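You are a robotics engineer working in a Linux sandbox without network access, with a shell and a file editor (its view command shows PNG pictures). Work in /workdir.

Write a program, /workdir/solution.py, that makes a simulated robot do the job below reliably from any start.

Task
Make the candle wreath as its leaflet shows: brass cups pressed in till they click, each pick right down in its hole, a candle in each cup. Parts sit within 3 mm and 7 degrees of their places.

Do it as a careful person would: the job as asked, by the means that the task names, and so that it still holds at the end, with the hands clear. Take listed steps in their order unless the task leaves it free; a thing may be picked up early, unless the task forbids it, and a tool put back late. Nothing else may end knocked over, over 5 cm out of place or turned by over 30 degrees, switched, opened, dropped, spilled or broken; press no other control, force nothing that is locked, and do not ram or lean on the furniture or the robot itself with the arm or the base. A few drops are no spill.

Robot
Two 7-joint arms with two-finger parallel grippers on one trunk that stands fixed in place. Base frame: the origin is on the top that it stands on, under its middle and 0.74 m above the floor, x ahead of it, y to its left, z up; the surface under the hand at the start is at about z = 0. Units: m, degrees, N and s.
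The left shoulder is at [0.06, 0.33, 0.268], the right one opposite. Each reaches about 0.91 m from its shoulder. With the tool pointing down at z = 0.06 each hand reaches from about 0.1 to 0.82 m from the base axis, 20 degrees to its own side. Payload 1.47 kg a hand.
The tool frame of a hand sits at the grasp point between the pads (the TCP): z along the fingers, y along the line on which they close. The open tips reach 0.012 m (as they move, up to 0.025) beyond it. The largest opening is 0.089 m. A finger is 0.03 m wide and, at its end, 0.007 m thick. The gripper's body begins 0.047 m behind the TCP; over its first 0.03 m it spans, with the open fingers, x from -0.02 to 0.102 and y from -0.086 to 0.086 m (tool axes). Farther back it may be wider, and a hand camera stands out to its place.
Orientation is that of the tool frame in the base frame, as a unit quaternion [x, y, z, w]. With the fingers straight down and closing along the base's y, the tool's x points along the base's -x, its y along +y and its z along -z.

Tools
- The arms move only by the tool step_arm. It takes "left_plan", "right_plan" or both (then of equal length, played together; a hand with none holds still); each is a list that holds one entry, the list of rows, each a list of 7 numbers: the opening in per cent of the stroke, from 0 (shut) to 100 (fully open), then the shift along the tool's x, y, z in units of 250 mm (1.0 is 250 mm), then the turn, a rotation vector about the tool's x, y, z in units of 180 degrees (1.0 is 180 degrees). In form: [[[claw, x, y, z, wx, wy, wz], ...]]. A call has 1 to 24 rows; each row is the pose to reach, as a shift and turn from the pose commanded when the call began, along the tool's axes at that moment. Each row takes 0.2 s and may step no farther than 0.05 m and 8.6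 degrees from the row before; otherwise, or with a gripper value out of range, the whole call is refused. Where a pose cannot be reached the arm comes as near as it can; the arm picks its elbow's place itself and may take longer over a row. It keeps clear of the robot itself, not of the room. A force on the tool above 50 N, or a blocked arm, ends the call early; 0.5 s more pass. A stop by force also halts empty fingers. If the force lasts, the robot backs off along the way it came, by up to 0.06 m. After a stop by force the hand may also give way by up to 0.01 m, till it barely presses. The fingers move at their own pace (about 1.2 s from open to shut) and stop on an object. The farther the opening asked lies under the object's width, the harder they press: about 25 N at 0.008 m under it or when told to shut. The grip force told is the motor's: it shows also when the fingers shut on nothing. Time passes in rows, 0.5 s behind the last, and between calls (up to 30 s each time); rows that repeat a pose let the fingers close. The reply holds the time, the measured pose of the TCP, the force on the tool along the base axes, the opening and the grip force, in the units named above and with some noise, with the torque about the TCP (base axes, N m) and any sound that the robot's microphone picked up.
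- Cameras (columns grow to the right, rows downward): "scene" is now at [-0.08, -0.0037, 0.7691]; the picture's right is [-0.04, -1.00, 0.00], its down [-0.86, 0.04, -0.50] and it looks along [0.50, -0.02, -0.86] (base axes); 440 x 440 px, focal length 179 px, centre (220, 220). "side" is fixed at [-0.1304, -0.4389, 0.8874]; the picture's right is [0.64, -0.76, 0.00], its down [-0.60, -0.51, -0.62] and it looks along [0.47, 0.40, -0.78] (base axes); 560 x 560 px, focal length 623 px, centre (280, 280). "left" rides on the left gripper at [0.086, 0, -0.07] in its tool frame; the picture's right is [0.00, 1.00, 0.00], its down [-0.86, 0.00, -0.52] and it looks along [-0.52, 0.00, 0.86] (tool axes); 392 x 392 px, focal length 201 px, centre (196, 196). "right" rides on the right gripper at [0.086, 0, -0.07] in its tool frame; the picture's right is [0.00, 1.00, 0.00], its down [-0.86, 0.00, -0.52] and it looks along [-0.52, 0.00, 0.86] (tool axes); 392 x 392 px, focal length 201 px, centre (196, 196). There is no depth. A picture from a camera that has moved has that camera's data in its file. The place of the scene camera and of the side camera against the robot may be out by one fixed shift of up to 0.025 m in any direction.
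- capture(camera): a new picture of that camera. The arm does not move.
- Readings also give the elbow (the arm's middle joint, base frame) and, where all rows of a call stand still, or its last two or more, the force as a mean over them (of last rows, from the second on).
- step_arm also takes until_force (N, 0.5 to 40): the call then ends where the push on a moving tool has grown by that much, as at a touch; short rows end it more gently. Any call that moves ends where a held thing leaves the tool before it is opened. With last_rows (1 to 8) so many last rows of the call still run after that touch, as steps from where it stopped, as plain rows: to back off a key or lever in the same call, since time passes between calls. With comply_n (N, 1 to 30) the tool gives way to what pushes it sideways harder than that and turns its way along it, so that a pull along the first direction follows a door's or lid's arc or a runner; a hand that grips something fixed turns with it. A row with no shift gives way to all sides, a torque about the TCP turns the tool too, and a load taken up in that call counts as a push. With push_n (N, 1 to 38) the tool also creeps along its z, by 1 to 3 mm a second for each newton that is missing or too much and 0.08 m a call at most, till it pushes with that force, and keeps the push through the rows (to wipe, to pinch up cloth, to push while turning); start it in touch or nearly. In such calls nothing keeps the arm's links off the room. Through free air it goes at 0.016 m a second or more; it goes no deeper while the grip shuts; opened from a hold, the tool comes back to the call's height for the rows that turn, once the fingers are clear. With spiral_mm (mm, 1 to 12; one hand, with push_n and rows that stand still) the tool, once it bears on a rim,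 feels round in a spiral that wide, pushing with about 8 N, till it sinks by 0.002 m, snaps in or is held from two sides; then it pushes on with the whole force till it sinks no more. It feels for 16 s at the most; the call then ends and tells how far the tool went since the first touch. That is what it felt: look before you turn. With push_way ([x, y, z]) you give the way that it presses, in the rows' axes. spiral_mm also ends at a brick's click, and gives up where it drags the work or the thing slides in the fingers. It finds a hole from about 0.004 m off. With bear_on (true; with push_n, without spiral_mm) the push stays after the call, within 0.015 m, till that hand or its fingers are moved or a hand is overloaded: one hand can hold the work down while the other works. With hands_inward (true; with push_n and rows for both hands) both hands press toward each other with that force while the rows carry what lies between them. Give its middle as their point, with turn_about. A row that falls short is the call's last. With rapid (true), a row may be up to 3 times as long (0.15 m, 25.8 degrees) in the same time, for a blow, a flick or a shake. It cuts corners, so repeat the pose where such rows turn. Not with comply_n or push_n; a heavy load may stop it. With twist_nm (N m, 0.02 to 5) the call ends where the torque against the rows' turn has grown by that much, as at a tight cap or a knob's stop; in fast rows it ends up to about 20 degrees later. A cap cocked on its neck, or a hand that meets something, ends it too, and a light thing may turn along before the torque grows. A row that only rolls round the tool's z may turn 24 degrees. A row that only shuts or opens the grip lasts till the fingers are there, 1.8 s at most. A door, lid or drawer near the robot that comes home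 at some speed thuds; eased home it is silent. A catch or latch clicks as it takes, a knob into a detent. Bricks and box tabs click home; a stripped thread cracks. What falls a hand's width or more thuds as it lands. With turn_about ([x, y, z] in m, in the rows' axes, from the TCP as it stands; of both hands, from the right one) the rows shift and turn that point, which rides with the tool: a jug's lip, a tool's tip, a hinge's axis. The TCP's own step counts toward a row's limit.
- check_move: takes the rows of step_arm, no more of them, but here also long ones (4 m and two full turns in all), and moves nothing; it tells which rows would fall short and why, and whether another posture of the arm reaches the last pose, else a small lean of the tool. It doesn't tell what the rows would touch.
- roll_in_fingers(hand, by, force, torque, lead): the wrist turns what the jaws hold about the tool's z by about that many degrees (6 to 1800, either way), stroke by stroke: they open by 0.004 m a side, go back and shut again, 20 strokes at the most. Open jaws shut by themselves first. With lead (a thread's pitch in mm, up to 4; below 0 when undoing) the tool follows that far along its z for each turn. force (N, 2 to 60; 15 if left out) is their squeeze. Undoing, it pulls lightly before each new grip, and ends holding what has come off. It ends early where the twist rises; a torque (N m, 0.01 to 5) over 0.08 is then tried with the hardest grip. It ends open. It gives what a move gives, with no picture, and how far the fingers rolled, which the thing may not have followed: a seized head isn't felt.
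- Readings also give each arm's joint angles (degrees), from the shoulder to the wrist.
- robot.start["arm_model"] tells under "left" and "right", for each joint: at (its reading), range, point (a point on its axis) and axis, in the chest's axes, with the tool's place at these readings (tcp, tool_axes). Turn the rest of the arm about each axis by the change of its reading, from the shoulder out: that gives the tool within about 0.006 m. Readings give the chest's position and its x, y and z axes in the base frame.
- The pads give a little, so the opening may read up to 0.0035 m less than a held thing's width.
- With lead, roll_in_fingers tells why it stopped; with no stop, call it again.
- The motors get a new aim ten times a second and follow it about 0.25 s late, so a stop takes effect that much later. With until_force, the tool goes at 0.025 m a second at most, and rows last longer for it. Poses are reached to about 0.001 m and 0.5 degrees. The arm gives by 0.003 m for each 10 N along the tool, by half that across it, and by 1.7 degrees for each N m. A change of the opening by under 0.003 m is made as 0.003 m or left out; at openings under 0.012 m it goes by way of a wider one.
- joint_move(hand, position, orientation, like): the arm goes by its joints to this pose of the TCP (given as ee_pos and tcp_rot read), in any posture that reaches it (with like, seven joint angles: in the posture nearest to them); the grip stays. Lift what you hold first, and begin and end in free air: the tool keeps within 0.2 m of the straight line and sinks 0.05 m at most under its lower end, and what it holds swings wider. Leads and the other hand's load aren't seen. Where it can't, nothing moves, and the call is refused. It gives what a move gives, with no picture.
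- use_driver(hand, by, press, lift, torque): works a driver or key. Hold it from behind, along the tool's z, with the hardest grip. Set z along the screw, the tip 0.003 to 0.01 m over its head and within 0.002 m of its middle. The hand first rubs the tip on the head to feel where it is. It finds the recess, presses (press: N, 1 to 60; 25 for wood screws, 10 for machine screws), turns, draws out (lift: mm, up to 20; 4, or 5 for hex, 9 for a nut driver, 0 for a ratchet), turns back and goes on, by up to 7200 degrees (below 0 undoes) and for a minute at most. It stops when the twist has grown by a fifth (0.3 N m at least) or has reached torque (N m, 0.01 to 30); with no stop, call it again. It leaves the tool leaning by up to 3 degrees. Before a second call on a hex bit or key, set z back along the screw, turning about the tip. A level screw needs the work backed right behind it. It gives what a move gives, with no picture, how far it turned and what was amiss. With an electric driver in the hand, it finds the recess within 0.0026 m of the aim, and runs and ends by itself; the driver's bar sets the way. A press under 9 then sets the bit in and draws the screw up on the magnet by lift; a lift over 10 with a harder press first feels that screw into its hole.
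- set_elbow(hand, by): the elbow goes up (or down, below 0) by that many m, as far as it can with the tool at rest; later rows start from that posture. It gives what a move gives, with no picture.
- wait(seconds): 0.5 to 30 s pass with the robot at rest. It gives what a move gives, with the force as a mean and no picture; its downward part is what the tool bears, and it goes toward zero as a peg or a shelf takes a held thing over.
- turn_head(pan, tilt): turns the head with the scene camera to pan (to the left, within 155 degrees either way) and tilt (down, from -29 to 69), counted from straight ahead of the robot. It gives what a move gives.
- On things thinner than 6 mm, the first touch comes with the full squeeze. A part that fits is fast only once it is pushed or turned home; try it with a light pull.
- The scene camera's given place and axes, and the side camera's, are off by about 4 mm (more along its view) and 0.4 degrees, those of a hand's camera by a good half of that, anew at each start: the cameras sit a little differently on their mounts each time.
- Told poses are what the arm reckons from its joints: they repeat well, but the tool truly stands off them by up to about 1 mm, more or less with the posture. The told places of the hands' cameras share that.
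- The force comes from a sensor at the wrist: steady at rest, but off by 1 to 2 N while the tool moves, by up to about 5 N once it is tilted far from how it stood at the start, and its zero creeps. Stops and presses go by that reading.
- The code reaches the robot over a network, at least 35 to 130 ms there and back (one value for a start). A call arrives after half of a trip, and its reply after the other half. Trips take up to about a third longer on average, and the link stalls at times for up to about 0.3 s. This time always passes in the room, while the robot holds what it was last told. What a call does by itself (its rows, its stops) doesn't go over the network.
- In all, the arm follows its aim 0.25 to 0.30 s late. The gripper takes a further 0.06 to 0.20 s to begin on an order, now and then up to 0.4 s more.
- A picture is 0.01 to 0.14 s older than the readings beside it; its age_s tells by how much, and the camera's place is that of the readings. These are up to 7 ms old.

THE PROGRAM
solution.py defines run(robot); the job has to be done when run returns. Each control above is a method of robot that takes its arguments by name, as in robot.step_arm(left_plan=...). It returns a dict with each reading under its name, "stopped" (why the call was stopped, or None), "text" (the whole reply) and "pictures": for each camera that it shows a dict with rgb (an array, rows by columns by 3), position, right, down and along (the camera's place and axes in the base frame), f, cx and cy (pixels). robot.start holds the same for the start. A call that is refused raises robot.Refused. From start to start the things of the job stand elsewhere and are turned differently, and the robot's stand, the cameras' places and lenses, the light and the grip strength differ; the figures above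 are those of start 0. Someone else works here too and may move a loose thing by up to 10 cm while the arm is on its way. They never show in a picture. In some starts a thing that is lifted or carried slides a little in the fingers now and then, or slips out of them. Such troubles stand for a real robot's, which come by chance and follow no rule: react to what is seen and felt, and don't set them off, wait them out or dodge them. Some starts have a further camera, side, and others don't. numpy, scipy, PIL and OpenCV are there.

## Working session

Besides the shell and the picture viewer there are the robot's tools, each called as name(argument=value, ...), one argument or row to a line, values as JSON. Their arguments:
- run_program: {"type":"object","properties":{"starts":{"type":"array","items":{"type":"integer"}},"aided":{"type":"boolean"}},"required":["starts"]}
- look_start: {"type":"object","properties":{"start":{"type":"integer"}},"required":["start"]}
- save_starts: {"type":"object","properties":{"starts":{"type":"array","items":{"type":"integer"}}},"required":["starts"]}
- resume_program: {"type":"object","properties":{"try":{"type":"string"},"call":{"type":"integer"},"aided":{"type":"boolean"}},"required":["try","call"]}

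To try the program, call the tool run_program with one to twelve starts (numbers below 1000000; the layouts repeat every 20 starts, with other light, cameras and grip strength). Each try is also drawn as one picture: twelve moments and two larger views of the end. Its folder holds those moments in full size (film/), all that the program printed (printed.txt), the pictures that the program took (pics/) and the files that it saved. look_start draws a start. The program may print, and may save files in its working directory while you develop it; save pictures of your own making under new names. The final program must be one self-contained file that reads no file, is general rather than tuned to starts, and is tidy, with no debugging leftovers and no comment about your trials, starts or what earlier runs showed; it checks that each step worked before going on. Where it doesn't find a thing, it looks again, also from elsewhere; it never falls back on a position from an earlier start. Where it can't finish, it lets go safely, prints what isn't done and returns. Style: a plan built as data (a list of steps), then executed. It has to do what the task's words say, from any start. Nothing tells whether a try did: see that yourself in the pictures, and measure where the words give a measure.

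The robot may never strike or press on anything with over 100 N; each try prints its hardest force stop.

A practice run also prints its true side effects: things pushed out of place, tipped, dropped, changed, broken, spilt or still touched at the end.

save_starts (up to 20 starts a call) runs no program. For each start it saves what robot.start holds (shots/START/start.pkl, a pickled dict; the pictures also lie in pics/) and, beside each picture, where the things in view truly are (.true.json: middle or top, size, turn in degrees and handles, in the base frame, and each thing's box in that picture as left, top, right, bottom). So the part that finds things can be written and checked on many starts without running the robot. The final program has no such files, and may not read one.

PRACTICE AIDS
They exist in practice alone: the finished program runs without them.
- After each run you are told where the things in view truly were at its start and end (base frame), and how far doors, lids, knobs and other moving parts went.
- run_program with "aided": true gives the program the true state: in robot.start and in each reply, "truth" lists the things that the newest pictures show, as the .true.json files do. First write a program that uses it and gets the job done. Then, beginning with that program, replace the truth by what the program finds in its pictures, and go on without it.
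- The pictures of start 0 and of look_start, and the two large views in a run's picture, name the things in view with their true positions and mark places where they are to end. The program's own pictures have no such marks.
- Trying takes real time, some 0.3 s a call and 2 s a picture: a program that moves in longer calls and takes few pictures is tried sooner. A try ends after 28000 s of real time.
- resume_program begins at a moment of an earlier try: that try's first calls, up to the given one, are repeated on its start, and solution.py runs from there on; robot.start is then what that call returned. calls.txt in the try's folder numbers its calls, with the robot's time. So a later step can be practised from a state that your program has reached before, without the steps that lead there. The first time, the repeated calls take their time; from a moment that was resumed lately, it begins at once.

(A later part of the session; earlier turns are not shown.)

```bash
cd /workdir; cat dev/ex4.py; cat build.sh; cat dev/note.py; wc -l src/*
```

```text
def _run(robot):
    job=Job(robot); NOTE('start',job)
    T=robot.start['truth']; c=[t['centre'] for t in T if t['name']=='red candle']; ys=sorted(t[1] for t in c)
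    C=np.array([c[0][0]-0.105,(ys[0]+ys[-1])/2,0])
    job.scene=sc=Scene(Pose(C)); job.planner=P=Planner(sc,job.arms); sc.parts=job.racked_parts()
    for a in job.arms: job.park(a)
    arm=job.arms[0]; shown=False
    for idx,step in [(9,Step(CUP,6)),(0,Step(BOXWOOD,3)),(4,Step(SUNFLOWER,8)),(6,Step(CANDLE,6))]:
        part=sc.parts[idx]; g=part.kind.grips[0]; R=turn('z',180)@DOWN if idx!=6 else turn('z',90)@DOWN
        gr=P.grasp_from(part,0,R,g,g.depths[0],0,0.008); sink=part.kind.sink
        job.travel(arm,gr.tool.shifted(UP*0.07)); arm.set_jaws(gr.opening); arm.line(gr.tool); arm.set_jaws(0); arm.take(part)
        arm.line(arm.aim.shifted(UP*0.085),0.008)
        seat=sc.seat(step); tool=Pose(seat.p-R@arm.hold.p,R)
        job.travel(arm,tool.shifted(UP*0.085)); LOG('==',part.kind.name)
        for ax in (0,1):
          for d in (-2.25,-1.5,-0.75,0,0.75,1.5,2.25):
            aim=tool.shifted(R[:,ax]*d*1e-3)
            arm.line(aim.shifted(UP*(sink+0.004)),0.03); e0=arm.tool.p-arm.aim.p
            st=arm.line(aim.shifted(UP*(sink-0.007)),0.0012,force=4)
            if st and not shown: LOG(_S['last']['stopped']); shown=True
            LOG('xy'[ax],d,'before',_mm(e0),'at',_mm(R.T@(arm.tool.p-tool.p)),'stop',st,'F',_S['last']['left_ft_force'])
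            if not st: arm.line(arm.aim.shifted(UP*0.011),0.03)
        for off in ((2.5,0),(0,-2.5),(-3,1.5)):
            aim=tool.shifted(R[:,:2]@off*1e-3)
            job.travel(arm,aim.shifted(UP*(sink+0.03))); arm.line(aim.shifted(UP*(sink+0.002)),0.03); t0=_S['t']
            r=robot.step_arm(left_plan=[[[0,0,0,0,0,0,0]]*2],push_n=7,spiral_mm=5); arm.read(r); arm.aim=arm.tool
            LOG('spiral',off,'dt %.1f'%(_S['t']-t0),'at',_mm(R.T@(arm.tool.p-tool.p)),'F',r['left_ft_force'],' | '.join(l for l in r['text'].split('\n') if not l.startswith(('left_','right_','chest','head','t:')))[:400])
            if 'snap' in str(r.get('heard')): break
            if off[0]!=-3:
                arm.line(arm.aim.shifted(UP*0.03),0.008); v=arm.look(); LOG('   ',_truth(part)); _draw(v,part.kind,part.pose,'sp')
        if part.kind is CUP: arm.line(arm.aim.shifted(UP*-0.012),0.001,force=18)
        arm.let_go(arm.width+0.009); arm.line(arm.aim.shifted(UP*0.08),0.008); part.pose=seat
#!/bin/bash
# dev build: with the development log; "final": without
cd /workdir
if [ "$1" = final ]; then cat src/*.py | grep -v '^ *NOTE(' > solution.py; else cat src/*.py dev/note.py $1 > solution.py; fi
python -c "import ast;ast.parse(open('solution.py').read())" && wc -l solution.py


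# ---- development log
import time as _time, os as _os
_S = {'n': 0, 'ims': []}
def _mm(v): return '(' + ' '.join('%.1f' % x for x in np.array(v) * 1e3) + ')'
def _ae(z): return 'az%d el%.1f' % (np.degrees(np.arctan2(z[1], z[0])), np.degrees(np.arcsin(np.clip(z[2], -1, 1))))
def _draw(view, kind, pose, tag, size=200):
    c = view.project(pose.out(np.array([0, 0, kind.pieces[0].height * 0.6]))); dist = norm(pose.p - view.camera.p)
    half = int((0.06 if kind.name == 'candle' else 0.042) * view.focal / dist); m = np.round(c)
    im = cv2.getRectSubPix(view.rgb, (2 * half + 1, 2 * half + 1), (float(m[0]), float(m[1]))); k = size / (2 * half + 1)
    im = cv2.resize((255 * np.clip(im / 255., 0, 1) ** 0.7).astype(np.uint8), (size, size), interpolation=cv2.INTER_CUBIC)
    for pc in kind.pieces:
        uv = (view.project(pose.out(pc.points)) - m + half + .5) * k - .5
        cv2.polylines(im, [cv2.convexHull((uv * 16).astype(np.int32))], True, (255, 0, 255), 1, cv2.LINE_AA, 4)
    cv2.putText(im, '%s %s' % (_S.get('step', ''), tag), (2, 12), 0, 0.45, (255, 0, 0)); _S['ims'].append(im)
def _truth(part):
    T = [t for t in _S.get('truth') or [] if t['name'].split()[-2:][0] in part.kind.name or part.kind.name in t['name']]
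    if not T: return ''
    c = part.pose.out(UP * {'candle': 0.046, 'sunflower pick': 0.011}.get(part.kind.name, 0.0168))
    t = min(T, key=lambda t: norm(np.array(t['centre']) - c))
    return ' TRUE-est %s tilt %s' % (_mm(np.array(t['centre']) - c), t.get('tilt'))
def _save():
    ims = _S['ims']
    for n in range(0, len(ims), 40):
        b = ims[n:n + 40]; b = b + [b[0] * 0] * (-len(b) % 8)
        cv2.imwrite('fits%d.png' % (n // 40), np.vstack([np.hstack(b[i:i + 8]) for i in range(0, len(b), 8)])[..., ::-1])
class _Spy:
    def __init__(s, r): s._r = r
    def __getattr__(s, k):
        f = getattr(s._r, k)
        if k in ('start', 'Refused'): return f
        def g(**kw):
            _S['n'] += 1
            r = f(**kw); _S['t'] = r.get('t', _S.get('t')); _S['last'] = r if 't' in r and k != 'capture' else _S.get('last')
            if k == 'capture': _S['truth'] = r.get('truth')
            if r.get('heard') or (r.get('stopped') and kw.get('until_force', 99) > 4.5): LOG('   !', k, kw.get('until_force'), 'heard', r.get('heard'), 'stopped', str(r.get('stopped'))[:110])
            return r
        return g
def LOG(*a):
    with open('log.txt', 'a') as f: print('[%d %.0f]' % (_S['n'], _S.get('t') or 0), *a, file=f)
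def NOTE(what, *a):
    job = _S.get('job'); B = job.scene.bench if job and job.scene else None
    F = lambda arm: _S['last'][arm.name + '_ft_force']
    if what == 'start': _S['job'] = a[0]
    elif what == 'step': _S['step'] = a[0]; LOG('== step', a[0], PLAN[a[0]].kind.name, PLAN[a[0]].hole)
    elif what == 'examine':
        LOG('examine', a[0].name, _mm(B.into(a[1].p)), _ae(a[1].z), '%.2f %.2f' % a[2])
        for v in a[3]: _draw(v, a[0], a[1], 'examine')
    elif what in ('pick', 'check'):
        LOG(what, a[0].state, _mm(B.into(a[1].p)), 'moved', _mm(a[1].p - a[0].pose.p), '%.2f %.2f' % a[2], _truth(Part(a[0].kind, a[1]))); _draw(a[3], a[0].kind, a[1], what)
    elif what == 'grip': LOG('grip', a[0].name, 'opening', a[0].opening, 'skew %.0f lean %.0f' % (angle_between(-a[0].tool.z, a[1].pose.z), angle_between(-a[0].tool.z, UP)), 'F', F(a[0]))
    elif what == 'hand':
        LOG('hand', 'moved', _mm(a[0].tool.R.T @ (a[2].out(UP * a[1].kind.pieces[0].height) - a[1].centre)), 'tilt %.1f' % angle_between(a[2].z, a[1].pose.z), '%.2f %.2f' % a[3], 'op', a[0].opening, _truth(Part(a[1].kind, a[2]))); _draw(a[4], a[1].kind, a[2], what)
    elif what == 'seat': LOG('seat', None if a[2] is None else _mm((a[2] - a[1].p)[:2]))
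    elif what in ('touch', 'press'): LOG(what, 'height %.1f' % (a[2] * 1e3), 'F', F(a[0]), bool(_S['last']['stopped']))
    elif what == 'lay': LOG('lay', _mm(B.into(a[1].pose.p)), _ae(a[1].pose.z), 'off %.1f' % ((a[0].tool.p - a[2].p)[2] * 1e3), 'lean %.0f' % angle_between(-a[0].tool.z, UP), 'F', F(a[0]))
    elif what == 'end': LOG('end', sorted(job.done))
    else: LOG(what, *a)
_run = run
_print = print
def print(*a, **k):
    if 'file' not in k: LOG('PRINT', *a)
    _print(*a, **k)
def run(robot):
    try: _run(_Spy(robot))
    except Exception:
        import traceback; LOG(traceback.format_exc()); raise
    finally: _save()
   14 src/a_head.py
  121 src/b_geo.py
  137 src/c_kit.py
  264 src/d_vis.py
  163 src/e_hand.py
  188 src/f_plan.py
  332 src/g_job.py
 1219 total
```

```bash
cd /workdir; cut -c1-260 runs/007_start16/log.txt; ls -la --time-style=full-iso runs/007_start16 runs/007_start9
```

```text
[8 19] == brass cup
[10 24] x -2.25 before (0.9 -0.3 0.5) at (-1.6 0.1 -5.1) stop False F [0.9, -0.6, -0.1]
[13 28] x -1.5 before (0.5 0.3 -0.0) at (-1.1 0.1 -4.8) stop False F [0.0, -0.1, -0.7]
[16 32] x -0.75 before (0.3 0.3 0.2) at (-1.2 0.0 -4.8) stop False F [0.4, -0.3, -0.8]
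[19 37] x 0 before (0.5 -0.3 -0.0) at (-0.0 0.1 -4.5) stop False F [0.2, -0.4, -0.7]
[22 41] x 0.75 before (-0.1 -0.2 0.3) at (0.4 -0.4 -4.6) stop False F [0.0, -0.4, -1.0]
[25 45] stopped in row 9 (left hand): the force on the tool changed by as much as was asked; the commanded pose now lies on the row's line, as far along as the tool got
[25 45] x 1.5 before (-0.0 0.3 0.1) at (1.6 0.4 -9.6) stop True F [0.3, -0.7, -0.8]
[27 48] x 2.25 before (-0.1 0.5 -1.0) at (1.7 -0.6 -4.1) stop False F [0.4, -0.1, -0.5]
[30 52] y -2.25 before (-0.3 0.5 -0.7) at (-0.0 -2.3 -9.7) stop True F [-0.2, -2.2, -0.5]
[32 55] y -1.5 before (-0.6 0.8 0.4) at (-0.3 -1.4 -6.4) stop True F [-0.5, -0.9, -0.7]
[34 59] y -0.75 before (0.9 0.6 0.6) at (0.1 -1.5 -4.6) stop False F [0.5, -0.3, -0.4]
[37 63] y 0 before (0.1 0.4 1.1) at (0.3 -1.1 -5.2) stop False F [-0.1, -0.1, -0.9]
[40 67] y 0.75 before (0.1 0.3 -0.0) at (0.3 0.4 -8.7) stop True F [0.6, 0.2, -0.3]
[42 70] y 1.5 before (-0.2 0.5 0.3) at (0.5 1.3 -9.4) stop True F [0.7, 0.2, -0.4]
[44 72] y 2.25 before (-0.9 0.1 0.4) at (-0.6 1.9 -11.8) stop True F [0.8, -0.3, 0.1]
[47 77]    ! step_arm None heard None stopped stopped in row 2 (left hand): it sank and bears again, or is held from two sides; the commanded pose is now th
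[47 77] spiral (2.5, 0) dt 2.9 at (0.9 -0.8 -0.7) F [-1.9, 0.2, 1.1] left joints allow a turn about the tool's z of: [230.0, -120.0] | the left tool went since the first touch: [-0.0015, 0.0007, -0.008] | stopped in row 2 (left hand): it sank and bears again, 
[49 78]     
[52 88]    ! step_arm None heard None stopped stopped in row 2 (left hand): it sank and bears again, or is held from two sides; the commanded pose is now th
[52 88] spiral (0, -2.5) dt 8.4 at (-1.8 -1.4 -0.9) F [0.4, -0.8, 2.8] left joints allow a turn about the tool's z of: [230.0, -120.0] | the left tool went since the first touch: [-0.0022, -0.0003, 0.0001] | stopped in row 2 (left hand): it sank and bears agai
[54 89]     
[57 94]    ! step_arm None heard None stopped stopped in row 2 (left hand): it sank and bears again, or is held from two sides; the commanded pose is now th
[57 94] spiral (-3, 1.5) dt 3.3 at (-1.2 0.1 -0.9) F [0.2, 0.8, 1.2] left joints allow a turn about the tool's z of: [230.0, -120.0] | the left tool went since the first touch: [0.0004, 0.0007, -0.0081] | stopped in row 2 (left hand): it sank and bears again, 
[58 97]    ! step_arm 18 heard snap stopped stopped in row 8 (left hand): the force on the tool changed by as much as was asked; the commanded pose now li
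[66 111] == boxwood pick
[68 116] x -2.25 before (0.8 -0.6 0.7) at (-1.8 -0.2 -10.3) stop False F [0.5, -0.5, 0.1]
[71 120] x -1.5 before (0.1 -0.1 0.5) at (-1.4 0.4 -10.3) stop False F [-0.2, 0.2, 0.1]
[74 124] x -0.75 before (-0.2 -0.3 0.5) at (-1.0 0.1 -10.5) stop False F [-0.2, -0.2, 0.4]
[77 127] x 0 before (0.5 0.0 0.5) at (-0.3 -0.0 -16.4) stop True F [-0.6, 0.3, 0.3]
[79 130] x 0.75 before (0.5 -0.1 0.4) at (1.6 0.6 -18.1) stop True F [-0.1, -0.1, 0.5]
[81 133] x 1.5 before (-0.9 0.2 -0.0) at (0.4 -0.2 -16.9) stop True F [-0.8, 0.3, 0.4]
[83 135] x 2.25 before (0.4 0.2 0.2) at (3.0 -0.1 -18.1) stop True F [0.5, -0.4, 0.6]
[85 138] y -2.25 before (-0.6 0.3 -0.0) at (0.2 -1.7 -17.9) stop True F [-0.6, -0.5, 0.2]
[87 140] y -1.5 before (0.2 0.3 -0.0) at (-0.1 -1.2 -16.6) stop True F [-0.5, -2.1, 0.6]
[89 143] y -0.75 before (-0.6 0.6 0.2) at (-0.9 -0.4 -16.0) stop True F [-0.7, -0.9, 0.4]
[91 146] y 0 before (0.5 1.2 0.5) at (0.4 -0.6 -16.4) stop True F [-0.4, -0.5, 0.4]
[93 149] y 0.75 before (-0.3 0.8 -0.1) at (-0.6 0.4 -15.7) stop True F [-0.5, 0.1, -0.3]
[95 152] y 1.5 before (0.5 0.0 0.3) at (0.7 1.6 -18.1) stop True F [-0.1, -0.1, 0.7]
[97 154] y 2.25 before (-0.3 0.8 -0.0) at (0.3 2.5 -18.2) stop True F [-0.7, 0.0, 0.3]
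[100 164]    ! step_arm None heard None stopped stopped in row 2 (left hand): it sank and bears again, or is held from two sides; the commanded pose is now th
[100 164] spiral (2.5, 0) dt 8.0 at (-0.6 -1.2 0.1) F [0.1, -0.3, 0.5] left joints allow a turn about the tool's z of: [220.0, -140.0] | the left tool went since the first touch: [-0.0044, 0.0024, -0.0179] | stopped in row 2 (left hand): it sank and bears agai
[102 165]      TRUE-est (0.4 0.8 -0.0) tilt 1
[105 170]    ! step_arm None heard None stopped stopped in row 2 (left hand): it sank and bears again, or is held from two sides; the commanded pose is now th
[105 170] spiral (0, -2.5) dt 3.3 at (-0.2 -1.0 -0.1) F [-0.1, -0.5, 1.0] left joints allow a turn about the tool's z of: [220.0, -140.0] | the left tool went since the first touch: [-0.0003, -0.0001, -0.0157] | stopped in row 2 (left hand): it sank and bears 
[107 172]      TRUE-est (0.1 1.1 -0.2) tilt 1
[110 180]    ! step_arm None heard None stopped stopped in row 2 (left hand): it sank and bears again, or is held from two sides; the commanded pose is now th
[110 180] spiral (-3, 1.5) dt 5.9 at (-1.6 -0.7 0.1) F [-0.1, -0.1, 0.3] left joints allow a turn about the tool's z of: [220.0, -140.0] | the left tool went since the first touch: [0.0002, 0.0027, -0.018] | stopped in row 2 (left hand): it sank and bears agai
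[118 196] == sunflower pick
[120 201] x -2.25 before (-0.0 -0.4 0.7) at (-1.8 0.3 -10.3) stop False F [0.0, 0.3, 0.0]
[123 205] x -1.5 before (0.7 0.2 -0.0) at (-1.4 -0.2 -9.8) stop False F [0.1, -0.2, 0.1]
[126 209] x -0.75 before (0.6 -0.0 -0.0) at (-0.8 0.0 -10.1) stop False F [0.1, -0.1, 0.1]
[129 213] x 0 before (0.3 -0.1 -0.2) at (0.3 0.0 -10.3) stop False F [-0.5, -0.5, 0.6]
[132 217] x 0.75 before (0.5 0.3 0.1) at (1.0 0.0 -9.8) stop False F [-1.5, 0.0, -0.3]
[135 221] x 1.5 before (-0.3 0.2 -0.0) at (1.4 0.3 -10.3) stop False F [-0.5, -0.2, 0.0]
[138 225] x 2.25 before (0.9 0.8 0.3) at (2.2 0.0 -10.1) stop False F [-0.1, 0.1, 0.0]
[141 229] y -2.25 before (0.4 0.4 0.6) at (0.4 -2.5 -18.0) stop True F [0.0, 0.0, 0.9]
[143 231] y -1.5 before (-0.8 -0.1 -0.0) at (-0.5 -1.2 -17.7) stop True F [0.2, 0.0, 0.8]
[145 234] y -0.75 before (0.7 0.4 -0.1) at (0.9 -1.1 -17.5) stop True F [-0.2, 0.4, 0.4]
[147 236] y 0 before (-0.4 0.1 -0.2) at (-0.5 -0.1 -17.6) stop True F [0.3, 0.3, 0.5]
[149 239] y 0.75 before (-0.5 -0.3 -0.2) at (0.2 0.8 -17.7) stop True F [0.2, 0.6, 0.7]
[151 242] y 1.5 before (-0.1 -0.3 -0.4) at (-0.2 2.0 -17.7) stop True F [-0.2, 0.1, 0.7]
[153 244] y 2.25 before (-0.2 0.6 -0.3) at (0.1 2.3 -17.5) stop True F [0.0, 0.2, 0.7]
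[156 264] spiral (2.5, 0) dt 18.2 at (3.5 -1.1 0.9) F [-6.8, 7.7, 8.9] left joints allow a turn about the tool's z of: [280.0, -120.0] | the left tool went since the first touch: [0.0009, 0.0014, -0.0031]
[158 265]      TRUE-est (-2.5 1.1 1.3) tilt 6
[161 284] spiral (0, -2.5) dt 17.2 at (-4.2 2.5 -15.2) F [2.2, -2.8, 7.0] left joints allow a turn about the tool's z of: [240.0, -110.0] | the left tool went since the first touch: [-0.0044, -0.0049, -0.0015]
[163 286]      TRUE-est (-4.4 0.7 2.5) tilt 11
[166 302]    ! step_arm None heard None stopped stopped in row 2 (left hand): it sank and bears again, or is held from two sides; the commanded pose is now th
[166 302] spiral (-3, 1.5) dt 14.2 at (-7.4 -0.2 5.8) F [-0.5, 0.2, 0.8] left joints allow a turn about the tool's z of: [280.0, -120.0] | the left tool went since the first touch: [-0.0059, 0.0015, -0.0209] | stopped in row 2 (left hand): it sank and bears ag
[174 317] == candle
[176 321] x -2.25 before (0.1 0.1 0.4) at (-1.8 -0.6 -14.6) stop True F [0.6, -1.3, 0.4]
[178 324] x -1.5 before (-0.4 0.4 -0.8) at (-1.3 0.1 -11.4) stop False F [0.4, -1.7, 0.5]
[181 328] x -0.75 before (-0.4 0.3 -0.1) at (-0.9 0.0 -11.4) stop False F [0.4, 0.0, -0.2]
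[184 332] x 0 before (-0.2 0.1 -0.4) at (-0.3 0.1 -10.4) stop False F [0.1, 0.6, -0.2]
[187 336] x 0.75 before (-0.2 0.2 0.1) at (0.1 -0.1 -11.0) stop False F [0.9, 2.1, 0.0]
[190 340] x 1.5 before (-0.2 0.8 -0.0) at (0.2 0.1 -10.9) stop False F [1.1, 2.2, 0.9]
[193 344] x 2.25 before (-0.2 -0.2 -0.0) at (2.1 0.1 -17.9) stop True F [0.0, -0.1, 0.2]
[195 347] y -2.25 before (-0.6 0.5 -0.4) at (-0.9 -1.2 -13.7) stop True F [-0.3, 0.3, -0.8]
[197 350] y -1.5 before (0.9 -0.9 0.7) at (0.8 -2.4 -17.9) stop True F [-0.2, 0.2, 0.3]
[199 353] y -0.75 before (0.3 0.3 -0.4) at (-0.5 -0.5 -11.2) stop False F [0.0, -0.2, -0.3]
[202 358] y 0 before (-0.3 0.5 0.1) at (-0.3 -0.3 -11.0) stop False F [0.4, 0.2, -0.1]
[205 362] y 0.75 before (-0.4 -0.1 0.5) at (-0.6 0.4 -11.2) stop False F [2.1, 0.8, 0.7]
[208 366] y 1.5 before (0.6 -0.1 0.1) at (-0.3 0.7 -14.8) stop True F [1.1, 0.6, -0.2]
[210 369] y 2.25 before (-1.2 -0.5 0.7) at (0.1 2.7 -18.3) stop True F [-0.2, 0.1, 0.6]
[213 380]    ! step_arm None heard None stopped stopped in row 2 (left hand): it sank and bears again, or is held from two sides; the commanded pose is now th
[213 380] spiral (2.5, 0) dt 9.9 at (-1.4 -0.5 0.0) F [0.4, 0.4, 0.9] left joints allow a turn about the tool's z of: [130.0, -210.0] | the left tool went since the first touch: [-0.0003, 0.0037, -0.0179] | stopped in row 2 (left hand): it sank and bears again
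[215 382]      TRUE-est (0.1 -0.4 0.2) tilt 1
[218 403] spiral (0, -2.5) dt 19.3 at (-2.2 -1.5 1.6) F [-6.8, 3.6, 8.0] left joints allow a turn about the tool's z of: [130.0, -210.0] | the left tool went since the first touch: [-0.0005, 0.002, -0.0014]
[220 404]      TRUE-est (-0.6 -1.4 1.9) tilt 3
[223 425]    ! step_arm None heard pop stopped None
[223 425] spiral (-3, 1.5) dt 19.1 at (-4.4 -1.1 2.5) F [-3.0, 2.4, 8.4] left joints allow a turn about the tool's z of: [130.0, -210.0] | the left tool went since the first touch: [0.002, 0.0013, -0.0009] | heard: pop
[224 427]    ! step_arm None heard snap stopped None
runs/007_start16:
total 1716
drwxr-xr-x  4 agent agent    4096 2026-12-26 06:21:45.082519758 +0000 .
drwxr-xr-x 15 agent agent    4096 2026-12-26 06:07:01.878482506 +0000 ..
-rw-r--r--  1 agent agent    4591 1970-01-01 00:00:00.000000000 +0000 calls.txt
drwxr-xr-x  2 agent agent    4096 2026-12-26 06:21:45.054519757 +0000 film
-rw-r--r--  1 agent agent 1151674 1970-01-01 00:00:00.000000000 +0000 film.png
-rw-r--r--  1 agent agent  493928 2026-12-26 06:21:18.966518656 +0000 fits0.png
-rw-r--r--  1 agent agent   10512 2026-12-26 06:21:16.050834838 +0000 log.txt
drwxr-xr-x  2 agent agent    4096 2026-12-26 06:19:54.876642668 +0000 pics
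-rw-r--r--  1 agent agent       0 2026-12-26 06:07:01.774670022 +0000 printed.txt
-rw-r--r--  1 agent agent   67307 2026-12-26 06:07:01.411460083 +0000 solution.py

runs/007_start9:
total 1740
drwxr-xr-x  4 agent agent    4096 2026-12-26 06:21:43.794519704 +0000 .
drwxr-xr-x 15 agent agent    4096 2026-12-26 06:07:01.878482506 +0000 ..
-rw-r--r--  1 agent agent    4326 1970-01-01 00:00:00.000000000 +0000 calls.txt
drwxr-xr-x  2 agent agent    4096 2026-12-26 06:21:43.770519703 +0000 film
-rw-r--r--  1 agent agent 1165339 1970-01-01 00:00:00.000000000 +0000 film.png
-rw-r--r--  1 agent agent  505471 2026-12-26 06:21:16.474518551 +0000 fits0.png
-rw-r--r--  1 agent agent   10358 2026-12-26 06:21:11.908367905 +0000 log.txt
drwxr-xr-x  2 agent agent    4096 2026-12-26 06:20:49.720849225 +0000 pics
-rw-r--r--  1 agent agent       0 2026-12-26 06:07:02.222482520 +0000 printed.txt
-rw-r--r--  1 agent agent   67307 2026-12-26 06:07:01.882069339 +0000 solution.py
```

```bash
cd /workdir; cat src/a_head.py src/b_geo.py src/c_kit.py src/d_vis.py
```

```text
"""Make the candle wreath: cups, then picks, then candles, in the leaflet's order.

The ring is found in the first pictures, and both hand cameras are calibrated on its marks. Parts
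are found by laying their shapes over colour maps of the hand cameras' pictures. Each step of PLAN
takes one part to one hole, and is checked by the jaws, by touch and by a picture.
"""
import itertools
from collections import namedtuple

import cv2
import numpy as np
from scipy.optimize import least_squares
from scipy.spatial.transform import Rotation

# ---------------------------------------------------------------------------------- geometry

UP = np.array([0.0, 0.0, 1.0])
DOWN = np.diag([-1.0, 1.0, -1.0])  # tool axes with the fingers straight down


def turn(axis, degrees):
    return Rotation.from_euler(axis, degrees, degrees=True).as_matrix()


def twist(vector):
    return cv2.Rodrigues(np.asarray(vector, float))[0]


def norm(vectors):
    return np.sqrt(np.einsum("...i,...i", vectors, vectors))


def angle_between(a, b):
    return np.degrees(np.arccos(np.clip(a @ b, -1, 1)))


def aimed(azimuth, elevation):
    """Axes whose z points to this azimuth and elevation."""
    return turn("z", azimuth) @ turn("y", 90 - elevation)


class Pose:
    """A frame with origin p and axes R."""

    def __init__(self, p, R=np.eye(3)):
        self.p, self.R = np.array(p, float), R

    @property
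    def z(self):
        return self.R[:, 2]

    def out(self, points):
        return np.asarray(points) @ self.R.T + self.p

    def into(self, points):
        return (points - self.p) @ self.R

    def shifted(self, by):
        return Pose(self.p + by, self.R)

    def inverse(self):
        return Pose(-self.p @ self.R, self.R.T)

    def __matmul__(self, other):
        return Pose(self.out(other.p), self.R @ other.R)


class Box:
    """A box between two corners of a frame. Its colour is None where it isn't known."""

    def __init__(self, frame, low, high, colour=None):
        self.pose = frame @ Pose(np.add(low, high) / 2)
        self.half, self.colour = np.abs(np.subtract(high, low)) / 2, colour

    def distance(self, points):
        gap = np.abs(self.pose.into(points)) - self.half
        return norm(np.maximum(gap, 0)) + np.minimum(gap.max(-1), 0)

    def entry(self, eye, rays):
        """How far each ray runs to the box; infinite where it misses."""
        way = np.tensordot(self.pose.R.T, rays.T, 1) + 1e-12
        start = self.pose.into(eye)
        near = np.max([-s / w - h / abs(w) for s, h, w in zip(start, self.half, way)], 0).T
        far = np.min([-s / w + h / abs(w) for s, h, w in zip(start, self.half, way)], 0).T
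        return np.where((near < far) & (near > 0), near, np.inf)


class Piece:
    """A convex solid of revolution of one colour; its profile lists (height, radius)."""

    def __init__(self, colour, profile):
        self.colour, self.profile = colour, np.array(profile)
        self.height = self.profile[:, 0].mean()
        around = np.linspace(0, 2 * np.pi, 28, endpoint=False)
        self.points = np.array([(r * np.cos(a), r * np.sin(a), h) for h, r in profile for a in around])
        outline = np.array([(profile[0][0], 0), *profile, (profile[-1][0], 0)])
        sides = np.diff(outline, axis=0)
        self.normals = sides[:, ::-1] * (-1, 1) / norm(sides)[:, None]
        self.offsets = (self.normals * outline[:-1]).sum(1)

    def distance(self, points):
        section = np.stack([points[..., 2], norm(points[..., :2])], -1)
        return (section @ self.normals.T - self.offsets).max(-1)


class Part:
    """A thing of some kind. Its origin is where it seats; its z points up when it is seated."""

    def __init__(self, kind, pose, state="loose"):
        self.kind, self.pose, self.state = kind, pose, state  # loose, racked, held or placed

    @property
    def centre(self):
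        return self.pose.out(UP * self.kind.pieces[0].height)

    @property
    def points(self):
        return self.pose.out(np.concatenate([piece.points[::2] for piece in self.kind.pieces]))

    def distance(self, points):
        local = self.pose.into(points)
        return np.min([piece.distance(local) for piece in self.kind.pieces], 0)

    def entry(self, eye, rays, margin=0.001):
        """How far each ray runs to the part, grown by a margin; infinite where it misses."""
        radius = norm(self.points - self.centre).max() + margin
        along = rays @ (self.centre - eye)
        near = norm(eye + rays * along[..., None] - self.centre) < radius
        depths = along[near][:, None] + np.arange(-radius, radius, 0.002)
        inside = self.distance(eye + rays[near][:, None] * depths[..., None]) < margin
        result = np.full(along.shape, np.inf)
        result[near] = np.where(inside, depths, np.inf).min(-1)
        return result


# ---------------------------------------------------------------------------------- the kit

# A grip: the height on the part's axis, the part's width there, and how far past that point the
# fingertips go, best first. A kind's first piece is its main one, and its first grip is the one to
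# seat it with. It sinks by `sink` into its socket, and lies stably at the elevations in `rests`.
Grip = namedtuple("Grip", "height width depths")
Kind = namedtuple("Kind", "name pieces grips sink rests")

STEM = [Piece("wood", [(0, 0.008), (0.009, 0.008)]),
        Piece("wood", [(-0.017, 0.002), (-0.012, 0.0035), (0.014, 0.0035)])]
BALL = [(0.031 + 0.0185 * np.sin(a), 0.0185 * np.cos(a)) for a in np.radians(range(-80, 81, 20))]
BY_COLLAR = Grip(0.003, 0.016, (0.006, 0.004))


def ball_pick(name, colour):
    grips = [Grip(0.031, 0.037, (0.009, 0.007, 0.005)), BY_COLLAR]
    return Kind(name, [Piece(colour, BALL), *STEM], grips, 0.017, (20,))


BOXWOOD = ball_pick("boxwood pick", "green")
EUCALYPTUS = ball_pick("eucalyptus pick", "teal")
POMPOM = ball_pick("pompom pick", "grey")
SUNFLOWER = Kind("sunflower pick",
                 [Piece("gold", [(0.030, 0.0185), (0.033, 0.0185)]),
                  Piece("dark", [(0.033, 0.008), (0.038, 0.005)]),
                  Piece("green", [(0.014, 0.004), (0.029, 0.009)]), *STEM],
                 [Grip(0.031, 0.039, (0.008, 0.006, 0.004)), BY_COLLAR], 0.017, (20,))
CUP = Kind("brass cup",
           [Piece("gold", [(0.002, 0.0144), (0.0242, 0.0144)]),
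            Piece("gold", [(0.0005, 0.0192), (0.0025, 0.0192)]),
            Piece("gold", [(-0.0115, 0.003), (-0.008, 0.0052), (0.001, 0.0052)])],
           [Grip(0.016, 0.0294, (0.010, 0.008, 0.006, 0.004)), Grip(-0.007, 0.0104, (0.004,))],
           0.0115, (50, -12))
CANDLE = Kind("candle",
              [Piece("red", [(0, 0.0095), (0.004, 0.011), (0.081, 0.011), (0.089, 0.007), (0.092, 0.002)])],
              [Grip(0.068, 0.022, (0.012, 0.009, 0.006)), Grip(0.045, 0.022, (0.008, 0.005))], 0.018, (0,))

# The ring's sixteen holes, counted from the one farthest from the robot, and what goes in each.
PATTERN = [SUNFLOWER, EUCALYPTUS, CUP, BOXWOOD, POMPOM, EUCALYPTUS, CUP, BOXWOOD] * 2
RING_TOP, RING_INNER, RING_OUTER, HOLE_CIRCLE, MARK_RADIUS = 0.032, 0.085, 0.1375, 0.111, 0.013
CUP_FLOOR = 0.007

# Where each kind seats in the rack on the ring's left; the right one is its mirror image.
RACK = [(kind, (x, y, z)) for kind, z, places in [
    (BOXWOOD, 0.028, [(-0.105, 0.21), (-0.105, 0.28)]),
    (EUCALYPTUS, 0.028, [(-0.035, 0.21), (-0.035, 0.28)]),
    (SUNFLOWER, 0.028, [(0.035, 0.21)]),
    (POMPOM, 0.028, [(0.035, 0.28)]),
    (CANDLE, 0.009, [(0.105, 0.21), (0.105, 0.28)]),
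    (CUP, 0.028, [(-0.035, 0.35), (0.035, 0.35)])] for x, y in places]

Step = namedtuple("Step", "kind hole")
PLAN = [Step(kind, hole)
        for kind in (CUP, BOXWOOD, EUCALYPTUS, SUNFLOWER, POMPOM, CANDLE)
        for hole, marked in enumerate(PATTERN) if marked is (CUP if kind is CANDLE else kind)]


def mark_of(hole):
    """The hole with the disc printed round it, as a flat kind."""
    if PATTERN[hole] is CUP:
        discs = [("dark", 0.0056)]
    else:
        discs = [(PATTERN[hole].pieces[0].colour, MARK_RADIUS), ("white", 0.0055), ("dark", 0.004)]
    pieces = [Piece(colour, [(n * 1e-5, r), ((n + 1) * 1e-5, r)]) for n, (colour, r) in enumerate(discs)]
    return Kind("mark", pieces, [], 0, ())


MARKS = [mark_of(hole) for hole in range(16)]
HOLES = np.array([turn("z", 22.5 * hole) @ (HOLE_CIRCLE, 0, RING_TOP) for hole in range(16)])


class Scene:
    """The bench, the ring and the parts, as far as they are known."""

    def __init__(self, bench):
        """The bench's frame lies on the table under the middle of the board."""
        self.bench, self.ring, self.parts = bench, bench, []
        base, leaflet = Pose((0, 0, 0)), bench @ Pose((0.17, 0, 0), turn("y", 31))
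        self.boxes = [
            Box(bench, (-0.42, -0.635, -0.1), (0.36, 0.65, 0), "table"),
            Box(bench, (-0.165, -0.4, 0), (0.165, 0.4, 0.008), "wood"),
            Box(bench, (-0.133, 0.181, 0), (0.133, 0.379, 0.028), "wood"),
            Box(bench, (-0.133, -0.379, 0), (0.133, -0.181, 0.028), "wood"),
            Box(leaflet, (-0.003, -0.213, 0), (0.2, 0.213, 0.335)),
            Box(bench, (-1, -1, -1), (1, -0.635, 2)),  # side wall
            Box(bench, (0.36, -1, -1), (1, 1, 2)),  # back wall
            Box(bench, (0.16, -1, 0.66), (1, 1, 2)),  # shelf
            Box(base, (-0.06, -0.06, 0), (0.11, 0.06, 0.17)),  # foot of the camera mast
            Box(base, (-0.04, -0.04, 0), (0.04, 0.04, 0.8)),
            Box(base, (-0.01, 0.26, 0), (0.13, 0.40, 0.33)),  # shoulders
            Box(base, (-0.01, -0.40, 0), (0.13, -0.26, 0.33))]

    def seat(self, step):
        """The pose that this step's part has when it is home."""
        return Pose(self.ring.out(HOLES[step.hole]) + UP * CUP_FLOOR * (step.kind is CANDLE))

    def ground(self, point):
        """The height of the top under a point."""
        eye, ray = np.array([point[0], point[1], 0.1]), -UP[None]
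        return 0.1 - self.cast(eye, ray, self.parts)[1][0]

    def distance(self, points, without=()):
        """How far each point is from the nearest thing."""
        local = self.ring.into(points)
        radius = norm(local[..., :2])
        ring = np.max([RING_INNER - radius, radius - RING_OUTER, local[..., 2] - RING_TOP], 0)
        result = np.min([ring] + [box.distance(points) for box in self.boxes], 0)
        for part in self.parts:
            if part.state != "held" and part not in without:
                near = norm(points - part.centre) < 0.16
                result[near] = np.minimum(result[near], part.distance(points[near]))
        return result

    def cast(self, eye, rays, without=(), marks=True):
        """The colour (its number, or -1 if unknown) and the depth that each ray should see."""
        colour, depth = np.full(rays.shape[:-1], -1), np.full(rays.shape[:-1], np.inf)

        def paint(hit, name):
            colour[hit < depth] = COLOURS.index(name) if name else -1
            np.minimum(depth, hit, out=depth)

        for box in self.boxes:
            paint(box.entry(eye, rays), box.colour)
        for height in (0.01, 0.017, 0.024, RING_TOP):
            hit = (height - eye[2]) / np.minimum(rays[..., 2], -1e-6)
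            spot = self.ring.into(eye + rays * hit[..., None])
            on = (norm(spot[..., :2]) > RING_INNER) & (norm(spot[..., :2]) < RING_OUTER)
            paint(np.where(on, hit, np.inf), "white" if height == RING_TOP else "shade")
        for centre, mark in zip(HOLES, MARKS) if marks else ():
            disc = mark.pieces[0]
            paint(np.where(norm(spot - centre) < disc.profile[0, 1], hit - 1e-5, np.inf), disc.colour)
        for part in self.parts:
            if part not in without:
                paint(part.entry(eye, rays), part.kind.pieces[0].colour)
        return colour, depth


# ---------------------------------------------------------------------------------- seeing

# Shades of each colour, with the ring's top as white: the mean and the spread of
# (log red/green, log blue/green, log green).
SHADES = {
    "table": [((-0.14, 0.17, -0.35), (0.035, 0.05, 0.35))],
    "wood": [((0.12, -0.21, -0.25), (0.035, 0.06, 0.25)), ((0.16, -0.27, -0.8), (0.045, 0.08, 0.3))],
    "white": [((0.0, 0.0, 0.0), (0.03, 0.04, 0.25))],
    "shade": [((0.08, -0.1, -0.75), (0.035, 0.05, 0.3))],
    "dark": [((0.15, -0.24, -1.7), (0.08, 0.13, 0.35))],
    "gold": [((0.41, -0.9, -0.35), (0.07, 0.2, 0.2)), ((0.3, -1.15, -0.7), (0.09, 0.25, 0.4)),
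             ((0.45, -1.7, -1.3), (0.12, 0.35, 0.45)), ((0.55, -1.0, -2.1), (0.15, 0.3, 0.4)),
             ((0.15, -0.75, -0.1), (0.08, 0.15, 0.25)), ((0.02, -0.4, 0.25), (0.04, 0.15, 0.15))],
    "green": [((-0.52, -0.72, -0.45), (0.12, 0.16, 0.25)), ((-0.42, -0.8, -1.1), (0.17, 0.22, 0.5))],
    "teal": [((-0.3, 0.04, -0.12), (0.05, 0.04, 0.2)), ((-0.31, 0.0, -0.7), (0.06, 0.05, 0.35)),
             ((-0.25, -0.04, -1.4), (0.08, 0.07, 0.35))],
    "grey": [((-0.01, 0.07, -0.9), (0.035, 0.045, 0.4)), ((0.02, 0.04, -1.6), (0.05, 0.06, 0.45))],
    "red": [((0.93, -0.13, -1.4), (0.15, 0.13, 0.4)), ((0.55, -0.05, -0.9), (0.13, 0.1, 0.3))]}
COLOURS = list(SHADES)

Match = namedtuple("Match", "score seen")


class View:
    """A picture and its camera. `error` corrects the told camera pose; `hand` hides some of it."""

    def __init__(self, picture, error=np.zeros(6), white=200.0, hand=()):
        axes = np.stack([picture[name] for name in ("right", "down", "along")], 1)
        self.told = Pose(picture["position"], Rotation.from_matrix(axes).as_matrix())
        self.focal, self.middle = picture["f"], np.array([picture["cx"], picture["cy"]]) - 0.5
        self.rgb = cv2.GaussianBlur(picture["rgb"].astype(np.float32), (0, 0), 0.6)
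        self.size = np.array(self.rgb.shape[1::-1])
        self.white, self.hand = white, hand
        self.correct(error)

    def correct(self, error):
        self.camera = self.told @ Pose(error[:3], twist(error[3:]))

    def project(self, points):
        local = self.camera.into(points)
        return local[..., :2] / np.maximum(local[..., 2:], 0.01) * self.focal + self.middle

    def rays(self, pixels):
        flat = (pixels - self.middle) / self.focal
        local = np.concatenate([flat, np.ones_like(flat[..., :1])], -1)
        return local / norm(local)[..., None] @ self.camera.R.T

    def sample(self, points):
        """The colours at a grid of points."""
        return cv2.remap(self.rgb, self.project(points).astype(np.float32), None, cv2.INTER_LINEAR,
                         borderMode=cv2.BORDER_REPLICATE)

    def misfit(self, pixels):
        """For each colour, how badly these pixels fit it."""
        level = np.log(self.rgb[pixels[..., 1], pixels[..., 0]] / self.white + 0.03)
        red, green, blue = np.moveaxis(level, -1, 0)
        tone = np.stack([red - green, blue - green, green], -1)
        gaps = [np.min([norm((tone - mean) / spread) for mean, spread in shades], 0)
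                for shades in SHADES.values()]
        return np.minimum(3 * np.log1p(np.square(gaps) / 4), 8)


class Patch:
    """A window of a view that tells, pixel by pixel, what speaks for a colour (up to 1) or against
    it (down to -1), beyond what the scene already explains. It surrounds a part, if one is given."""

    def __init__(self, view, scene, part=None, without=(), margin=0.008):
        self.view, low, high, self.stride = view, np.zeros(2), view.size, 2
        if part:
            outline = view.project(part.points)
            border = margin * view.focal / norm(part.centre - view.camera.p) + 4
            low = np.clip(outline.min(0) - border, 0, view.size - 2)
            high = np.clip(outline.max(0) + border, low + 2, view.size)
            self.stride = 1 + int(np.sqrt(np.prod(high - low)) / 110)
        spans = [np.arange(int(a), int(b), self.stride) for a, b in zip(low, high)]
        self.pixels = np.stack(np.meshgrid(*spans), -1)
        eye, rays = view.camera.p, view.rays(self.pixels)
        colour, depth = scene.cast(eye, rays, [part, *without], not part or part.kind.name != "mark")
        for box in view.hand:
            colour[np.isfinite(box.entry(eye, rays))] = -1
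        if part:
            front = part.entry(eye, rays, 0.003)
            colour[np.isfinite(front) & (front > depth + 0.002)] = -1
        self.known, self.misfit = colour >= 0, view.misfit(self.pixels)
        self.expected = np.array([cv2.dilate(np.uint8(colour == n), np.ones((3, 3))) > 0
                                  for n in range(len(COLOURS))])
        self.cache = {}

    def odds(self, colour):
        if colour not in self.cache:
            n = COLOURS.index(colour)
            others = self.misfit + np.where(self.expected, 0, 2.5)
            others[n][~self.expected[n]] = np.inf
            self.cache[colour] = np.clip((others.min(0) - self.misfit[n]) / 2.5, -1, 1) * self.known
        return self.cache[colour]

    def cover(self, kind, pose, blur=1.5, grow=0.0):
        """For each of the kind's colours, how far it covers each pixel in this pose."""
        free, result = 1.0, {}
        toward = pose.z @ (self.view.camera.p - pose.p)
        for piece in sorted(kind.pieces, key=lambda piece: -piece.height * toward):
            points = self.view.project(pose.out(piece.points))
            hull = points[cv2.convexHull(points.astype(np.float32), returnPoints=False)[:, 0]]
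            sides = np.roll(hull, -1, 0) - hull
            normals = sides[:, ::-1] * (1, -1) / (norm(sides)[:, None] + 1e-9)
            across = normals[:, :1] * self.pixels[0, :, 0] - (normals * hull).sum(1)[:, None]
            outside = (across[:, None] + (normals[:, 1:] * self.pixels[:, 0, 1])[..., None]).max(0)
            share = np.clip(0.5 - (outside - grow) / (blur * self.stride), 0, 1)
            result[piece.colour] = result.get(piece.colour, 0) + free * share
            free = free * (1 - share)
        return result

    def gain(self, kind, pose):
        """How much of the window the part would explain in this pose."""
        return sum((share * self.odds(colour)).sum() for colour, share in self.cover(kind, pose).items())


def match(kind, pose, patches):
    """How well the part's main colour fills its outline and no more, and how much of it shows."""
    colour, hit, wrong, seen = kind.pieces[0].colour, 0.0, 1e-9, 0.0
    for patch in patches:
        odds, cover = patch.odds(colour), patch.cover(kind, pose)
        rim = sum(patch.cover(kind, pose, grow=5).values()) - sum(cover.values())
        weight = 1 / max(cover[colour].sum(), 100)
        hit += weight * (cover[colour] * np.maximum(odds, 0)).sum()
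        wrong += weight * (cover[colour] * np.maximum(-odds, 0) + rim * np.maximum(odds, 0)).sum()
        seen = max(seen, weight * (cover[colour] * np.abs(odds)).sum())
    return Match(hit / (hit + wrong), seen)


def fit(kind, pose, patches, shifts, tilts=(0, 0, 0), axes=np.eye(3), blurs=(4, 1.5)):
    """The pose that suits the patches best, within these spreads (m, degrees) along the axes."""
    spread = np.concatenate([shifts, np.radians(tilts), [0.5]])
    free, pivot = spread > 0, pose.out(UP * kind.pieces[0].height)

    def posed(x):
        change = np.zeros(7)
        change[free] = x * spread[free]
        rotation = twist(axes @ change[3:6])
        return Pose(pivot + axes @ change[:3] + rotation @ (pose.p - pivot), rotation @ pose.R), change[6]

    def residuals(x, blur):
        trial, grow = posed(x)
        return np.concatenate([x] + [
            (0.4 * patch.stride * np.sqrt(np.abs(odds)) * (share - (odds > 0))).ravel()
            for patch in patches for colour, share in patch.cover(kind, trial, blur, grow).items()
            for odds in [patch.odds(colour)]])

    x = np.zeros(free.sum())
    for blur in blurs:
        for _ in range(12):
            now = residuals(x, blur)
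            slopes = np.array([(residuals(x + 1e-3 * way, blur) - now) / 1e-3 for way in np.eye(len(x))])
            step = -np.linalg.solve(slopes @ slopes.T, slopes @ now)
            best = min((1, 2.5), key=lambda gain: np.sum(residuals(x + gain * step, blur) ** 2))
            x = x + best * step
            if np.sum((step @ slopes) ** 2) < 0.05 * blur:
                break
    return posed(x)[0]


def fit_loose(kind, centre, views, scene, without=()):
    """The pose of a part that lies near this point in any way, its match and how much it explains."""
    height = kind.pieces[0].height
    blob = Kind("blob", [Piece(kind.pieces[0].colour, np.array(BALL) - (0.031, 0))], [], 0, ())
    reach = 0.045 if kind is CANDLE else 0.025
    patches = [Patch(view, scene, Part(blob, Pose(centre)), without, reach) for view in views]
    centre = fit(blob, Pose(centre), patches, (0.02, 0.02, 0.02), blurs=(5,)).p
    ways = [aimed(azimuth, elevation) for elevation in kind.rests for azimuth in range(0, 360, 20)]
    poses = [Pose(centre - height * R[:, 2], R) for R in [*ways, aimed(0, 90), aimed(0, -90)]]
    poses.sort(key=lambda pose: -sum(patch.gain(kind, pose) for patch in patches))
    distinct = []
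    for pose in poses:
        if len(distinct) < 4 and all(angle_between(pose.z, other.z) > 50 for other in distinct):
            distinct.append(pose)
    poses = [fit(kind, pose, patches, (0.01,) * 3, (25,) * 3, blurs=(3,)) for pose in distinct]
    gains = [sum(patch.gain(kind, pose) * patch.stride ** 2 for patch in patches) for pose in poses]
    pose = poses[np.argmax(gains)]
    patches = [Patch(view, scene, Part(kind, pose), without) for view in views]
    pose = fit(kind, pose, patches, (0.005,) * 3, (15,) * 3, blurs=(1.5,))
    return pose, match(kind, pose, patches), max(gains)


def blobs(patch, colour, scene):
    """Where patches of this colour lie that the scene doesn't explain, the largest first."""
    mask = cv2.morphologyEx(np.uint8(patch.odds(colour) > 0.4), cv2.MORPH_OPEN, np.ones((2, 2)))
    mask = cv2.morphologyEx(mask, cv2.MORPH_CLOSE, np.ones((3, 3)))
    count, labels = cv2.connectedComponents(mask)
    eye, found = patch.view.camera.p, []
    for n in range(1, count):
        ray = patch.view.rays(patch.pixels[labels == n].mean(0))
        depth = scene.cast(eye, ray[None], scene.parts)[1][0] + 0.016 / min(ray[2], -0.1)
        area = (labels == n).sum() * (patch.stride * depth / patch.view.focal) ** 2
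        if 0.00025 < area < 0.008 and depth < 0.55:
            found.append((area, eye + ray * depth))
    return [point for _, point in sorted(found, key=lambda blob: -blob[0])]


def ring_template(yaw, pitch):
    """The ring as seen from above, in log colours."""
    span = np.arange(-0.15, 0.15 + pitch / 2, pitch)
    grid = np.stack(np.broadcast_arrays(span[:, None], span, RING_TOP), -1) @ turn("z", yaw)
    radius = norm(grid[..., :2])
    names = np.where((radius > RING_INNER) & (radius < RING_OUTER), "white", "wood")
    for centre, mark in zip(HOLES, MARKS):
        for disc in mark.pieces:
            names[norm(grid - centre) < disc.profile[0, 1]] = disc.colour
    image = np.zeros(grid.shape, np.float32)
    for name, (((red, blue, green), _), *_) in SHADES.items():
        image[names == name] = (green + red, green, green + blue)
    return cv2.GaussianBlur(image, (0, 0), 0.8)


def find_ring(view, near, reach, yaws, pitch=0.003):
    """How well the ring matches in the view at best, and its pose there."""
    span = np.arange(-reach - 0.15, reach + 0.15, pitch)
    grid = np.stack(np.broadcast_arrays(near[0] + span[:, None], near[1] + span, RING_TOP), -1)
    image, best = np.log(view.sample(grid) + 10), (-1, None)
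    for yaw in yaws:
        template = ring_template(yaw, pitch)
        scores = cv2.matchTemplate(image, template, cv2.TM_CCOEFF_NORMED)
        row, column = np.array(np.unravel_index(scores.argmax(), scores.shape)) + len(template) // 2
        if scores.max() > best[0]:
            best = scores.max(), Pose(grid[row, column] * (1, 1, 0), turn("z", yaw))
    return best


def find_mark(view, scene, hole, spread=0.003):
    """Where the hole's middle is, or None if too little of its mark shows."""
    mark = Part(MARKS[hole], Pose(scene.ring.out(HOLES[hole])))
    patches = [Patch(view, scene, mark, margin=spread)]
    pose = fit(mark.kind, mark.pose, patches, (spread, spread, 0), blurs=(2.5, 1.2))
    quality = match(mark.kind, pose, patches)
    return pose.p if quality.score > 0.6 and quality.seen > 0.4 else None


def calibrate(views, ring):
    """From views of the ring: the camera's mounting error, its white, and the ring's pose."""
    yaw = np.degrees(np.arctan2(ring.R[1, 0], ring.R[0, 0]))
    rings = [find_ring(view, ring.p, 0.045, yaw + np.arange(-4, 5, 2), 0.0015)[1] for view in views]
    blank = HOLES[:, None] * np.array([(1.17, 1.17, 1), (0.83, 0.83, 1)])
    white = np.median([view.sample(pose.out(blank)) for view, pose in zip(views, rings)], (0, 1, 2))
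    sightings = []
    for view, pose in zip(views, rings):
        view.white, scene = white, Scene(pose)
        found = {hole: find_mark(view, scene, hole, 0.005) for hole in range(16)}
        holes = [hole for hole, point in found.items() if point is not None]
        sightings.append((HOLES[holes], view.project(np.reshape([found[hole] for hole in holes], (-1, 3)))))

    def residuals(x):
        pose, errors = Pose((x[0], x[1], 0), twist(UP * x[2])), [x[3:6] / 0.005, x[6:] / 0.008]
        for view, (holes, pixels) in zip(views, sightings):
            view.correct(x[3:])
            errors.append((view.project(pose.out(holes)) - pixels).ravel())
        return np.concatenate(errors)

    start = [*rings[0].p[:2], np.radians(yaw), 0, 0, 0, 0, 0, 0]
    x = least_squares(residuals, start, loss="soft_l1", f_scale=0.3, x_scale=0.01).x
    errors = np.abs(residuals(x)[6:])
    if len(errors) < 40 or np.median(errors) > 0.5:
        return None
    return x[3:], white, Pose((x[0], x[1], 0), twist(UP * x[2]))
```

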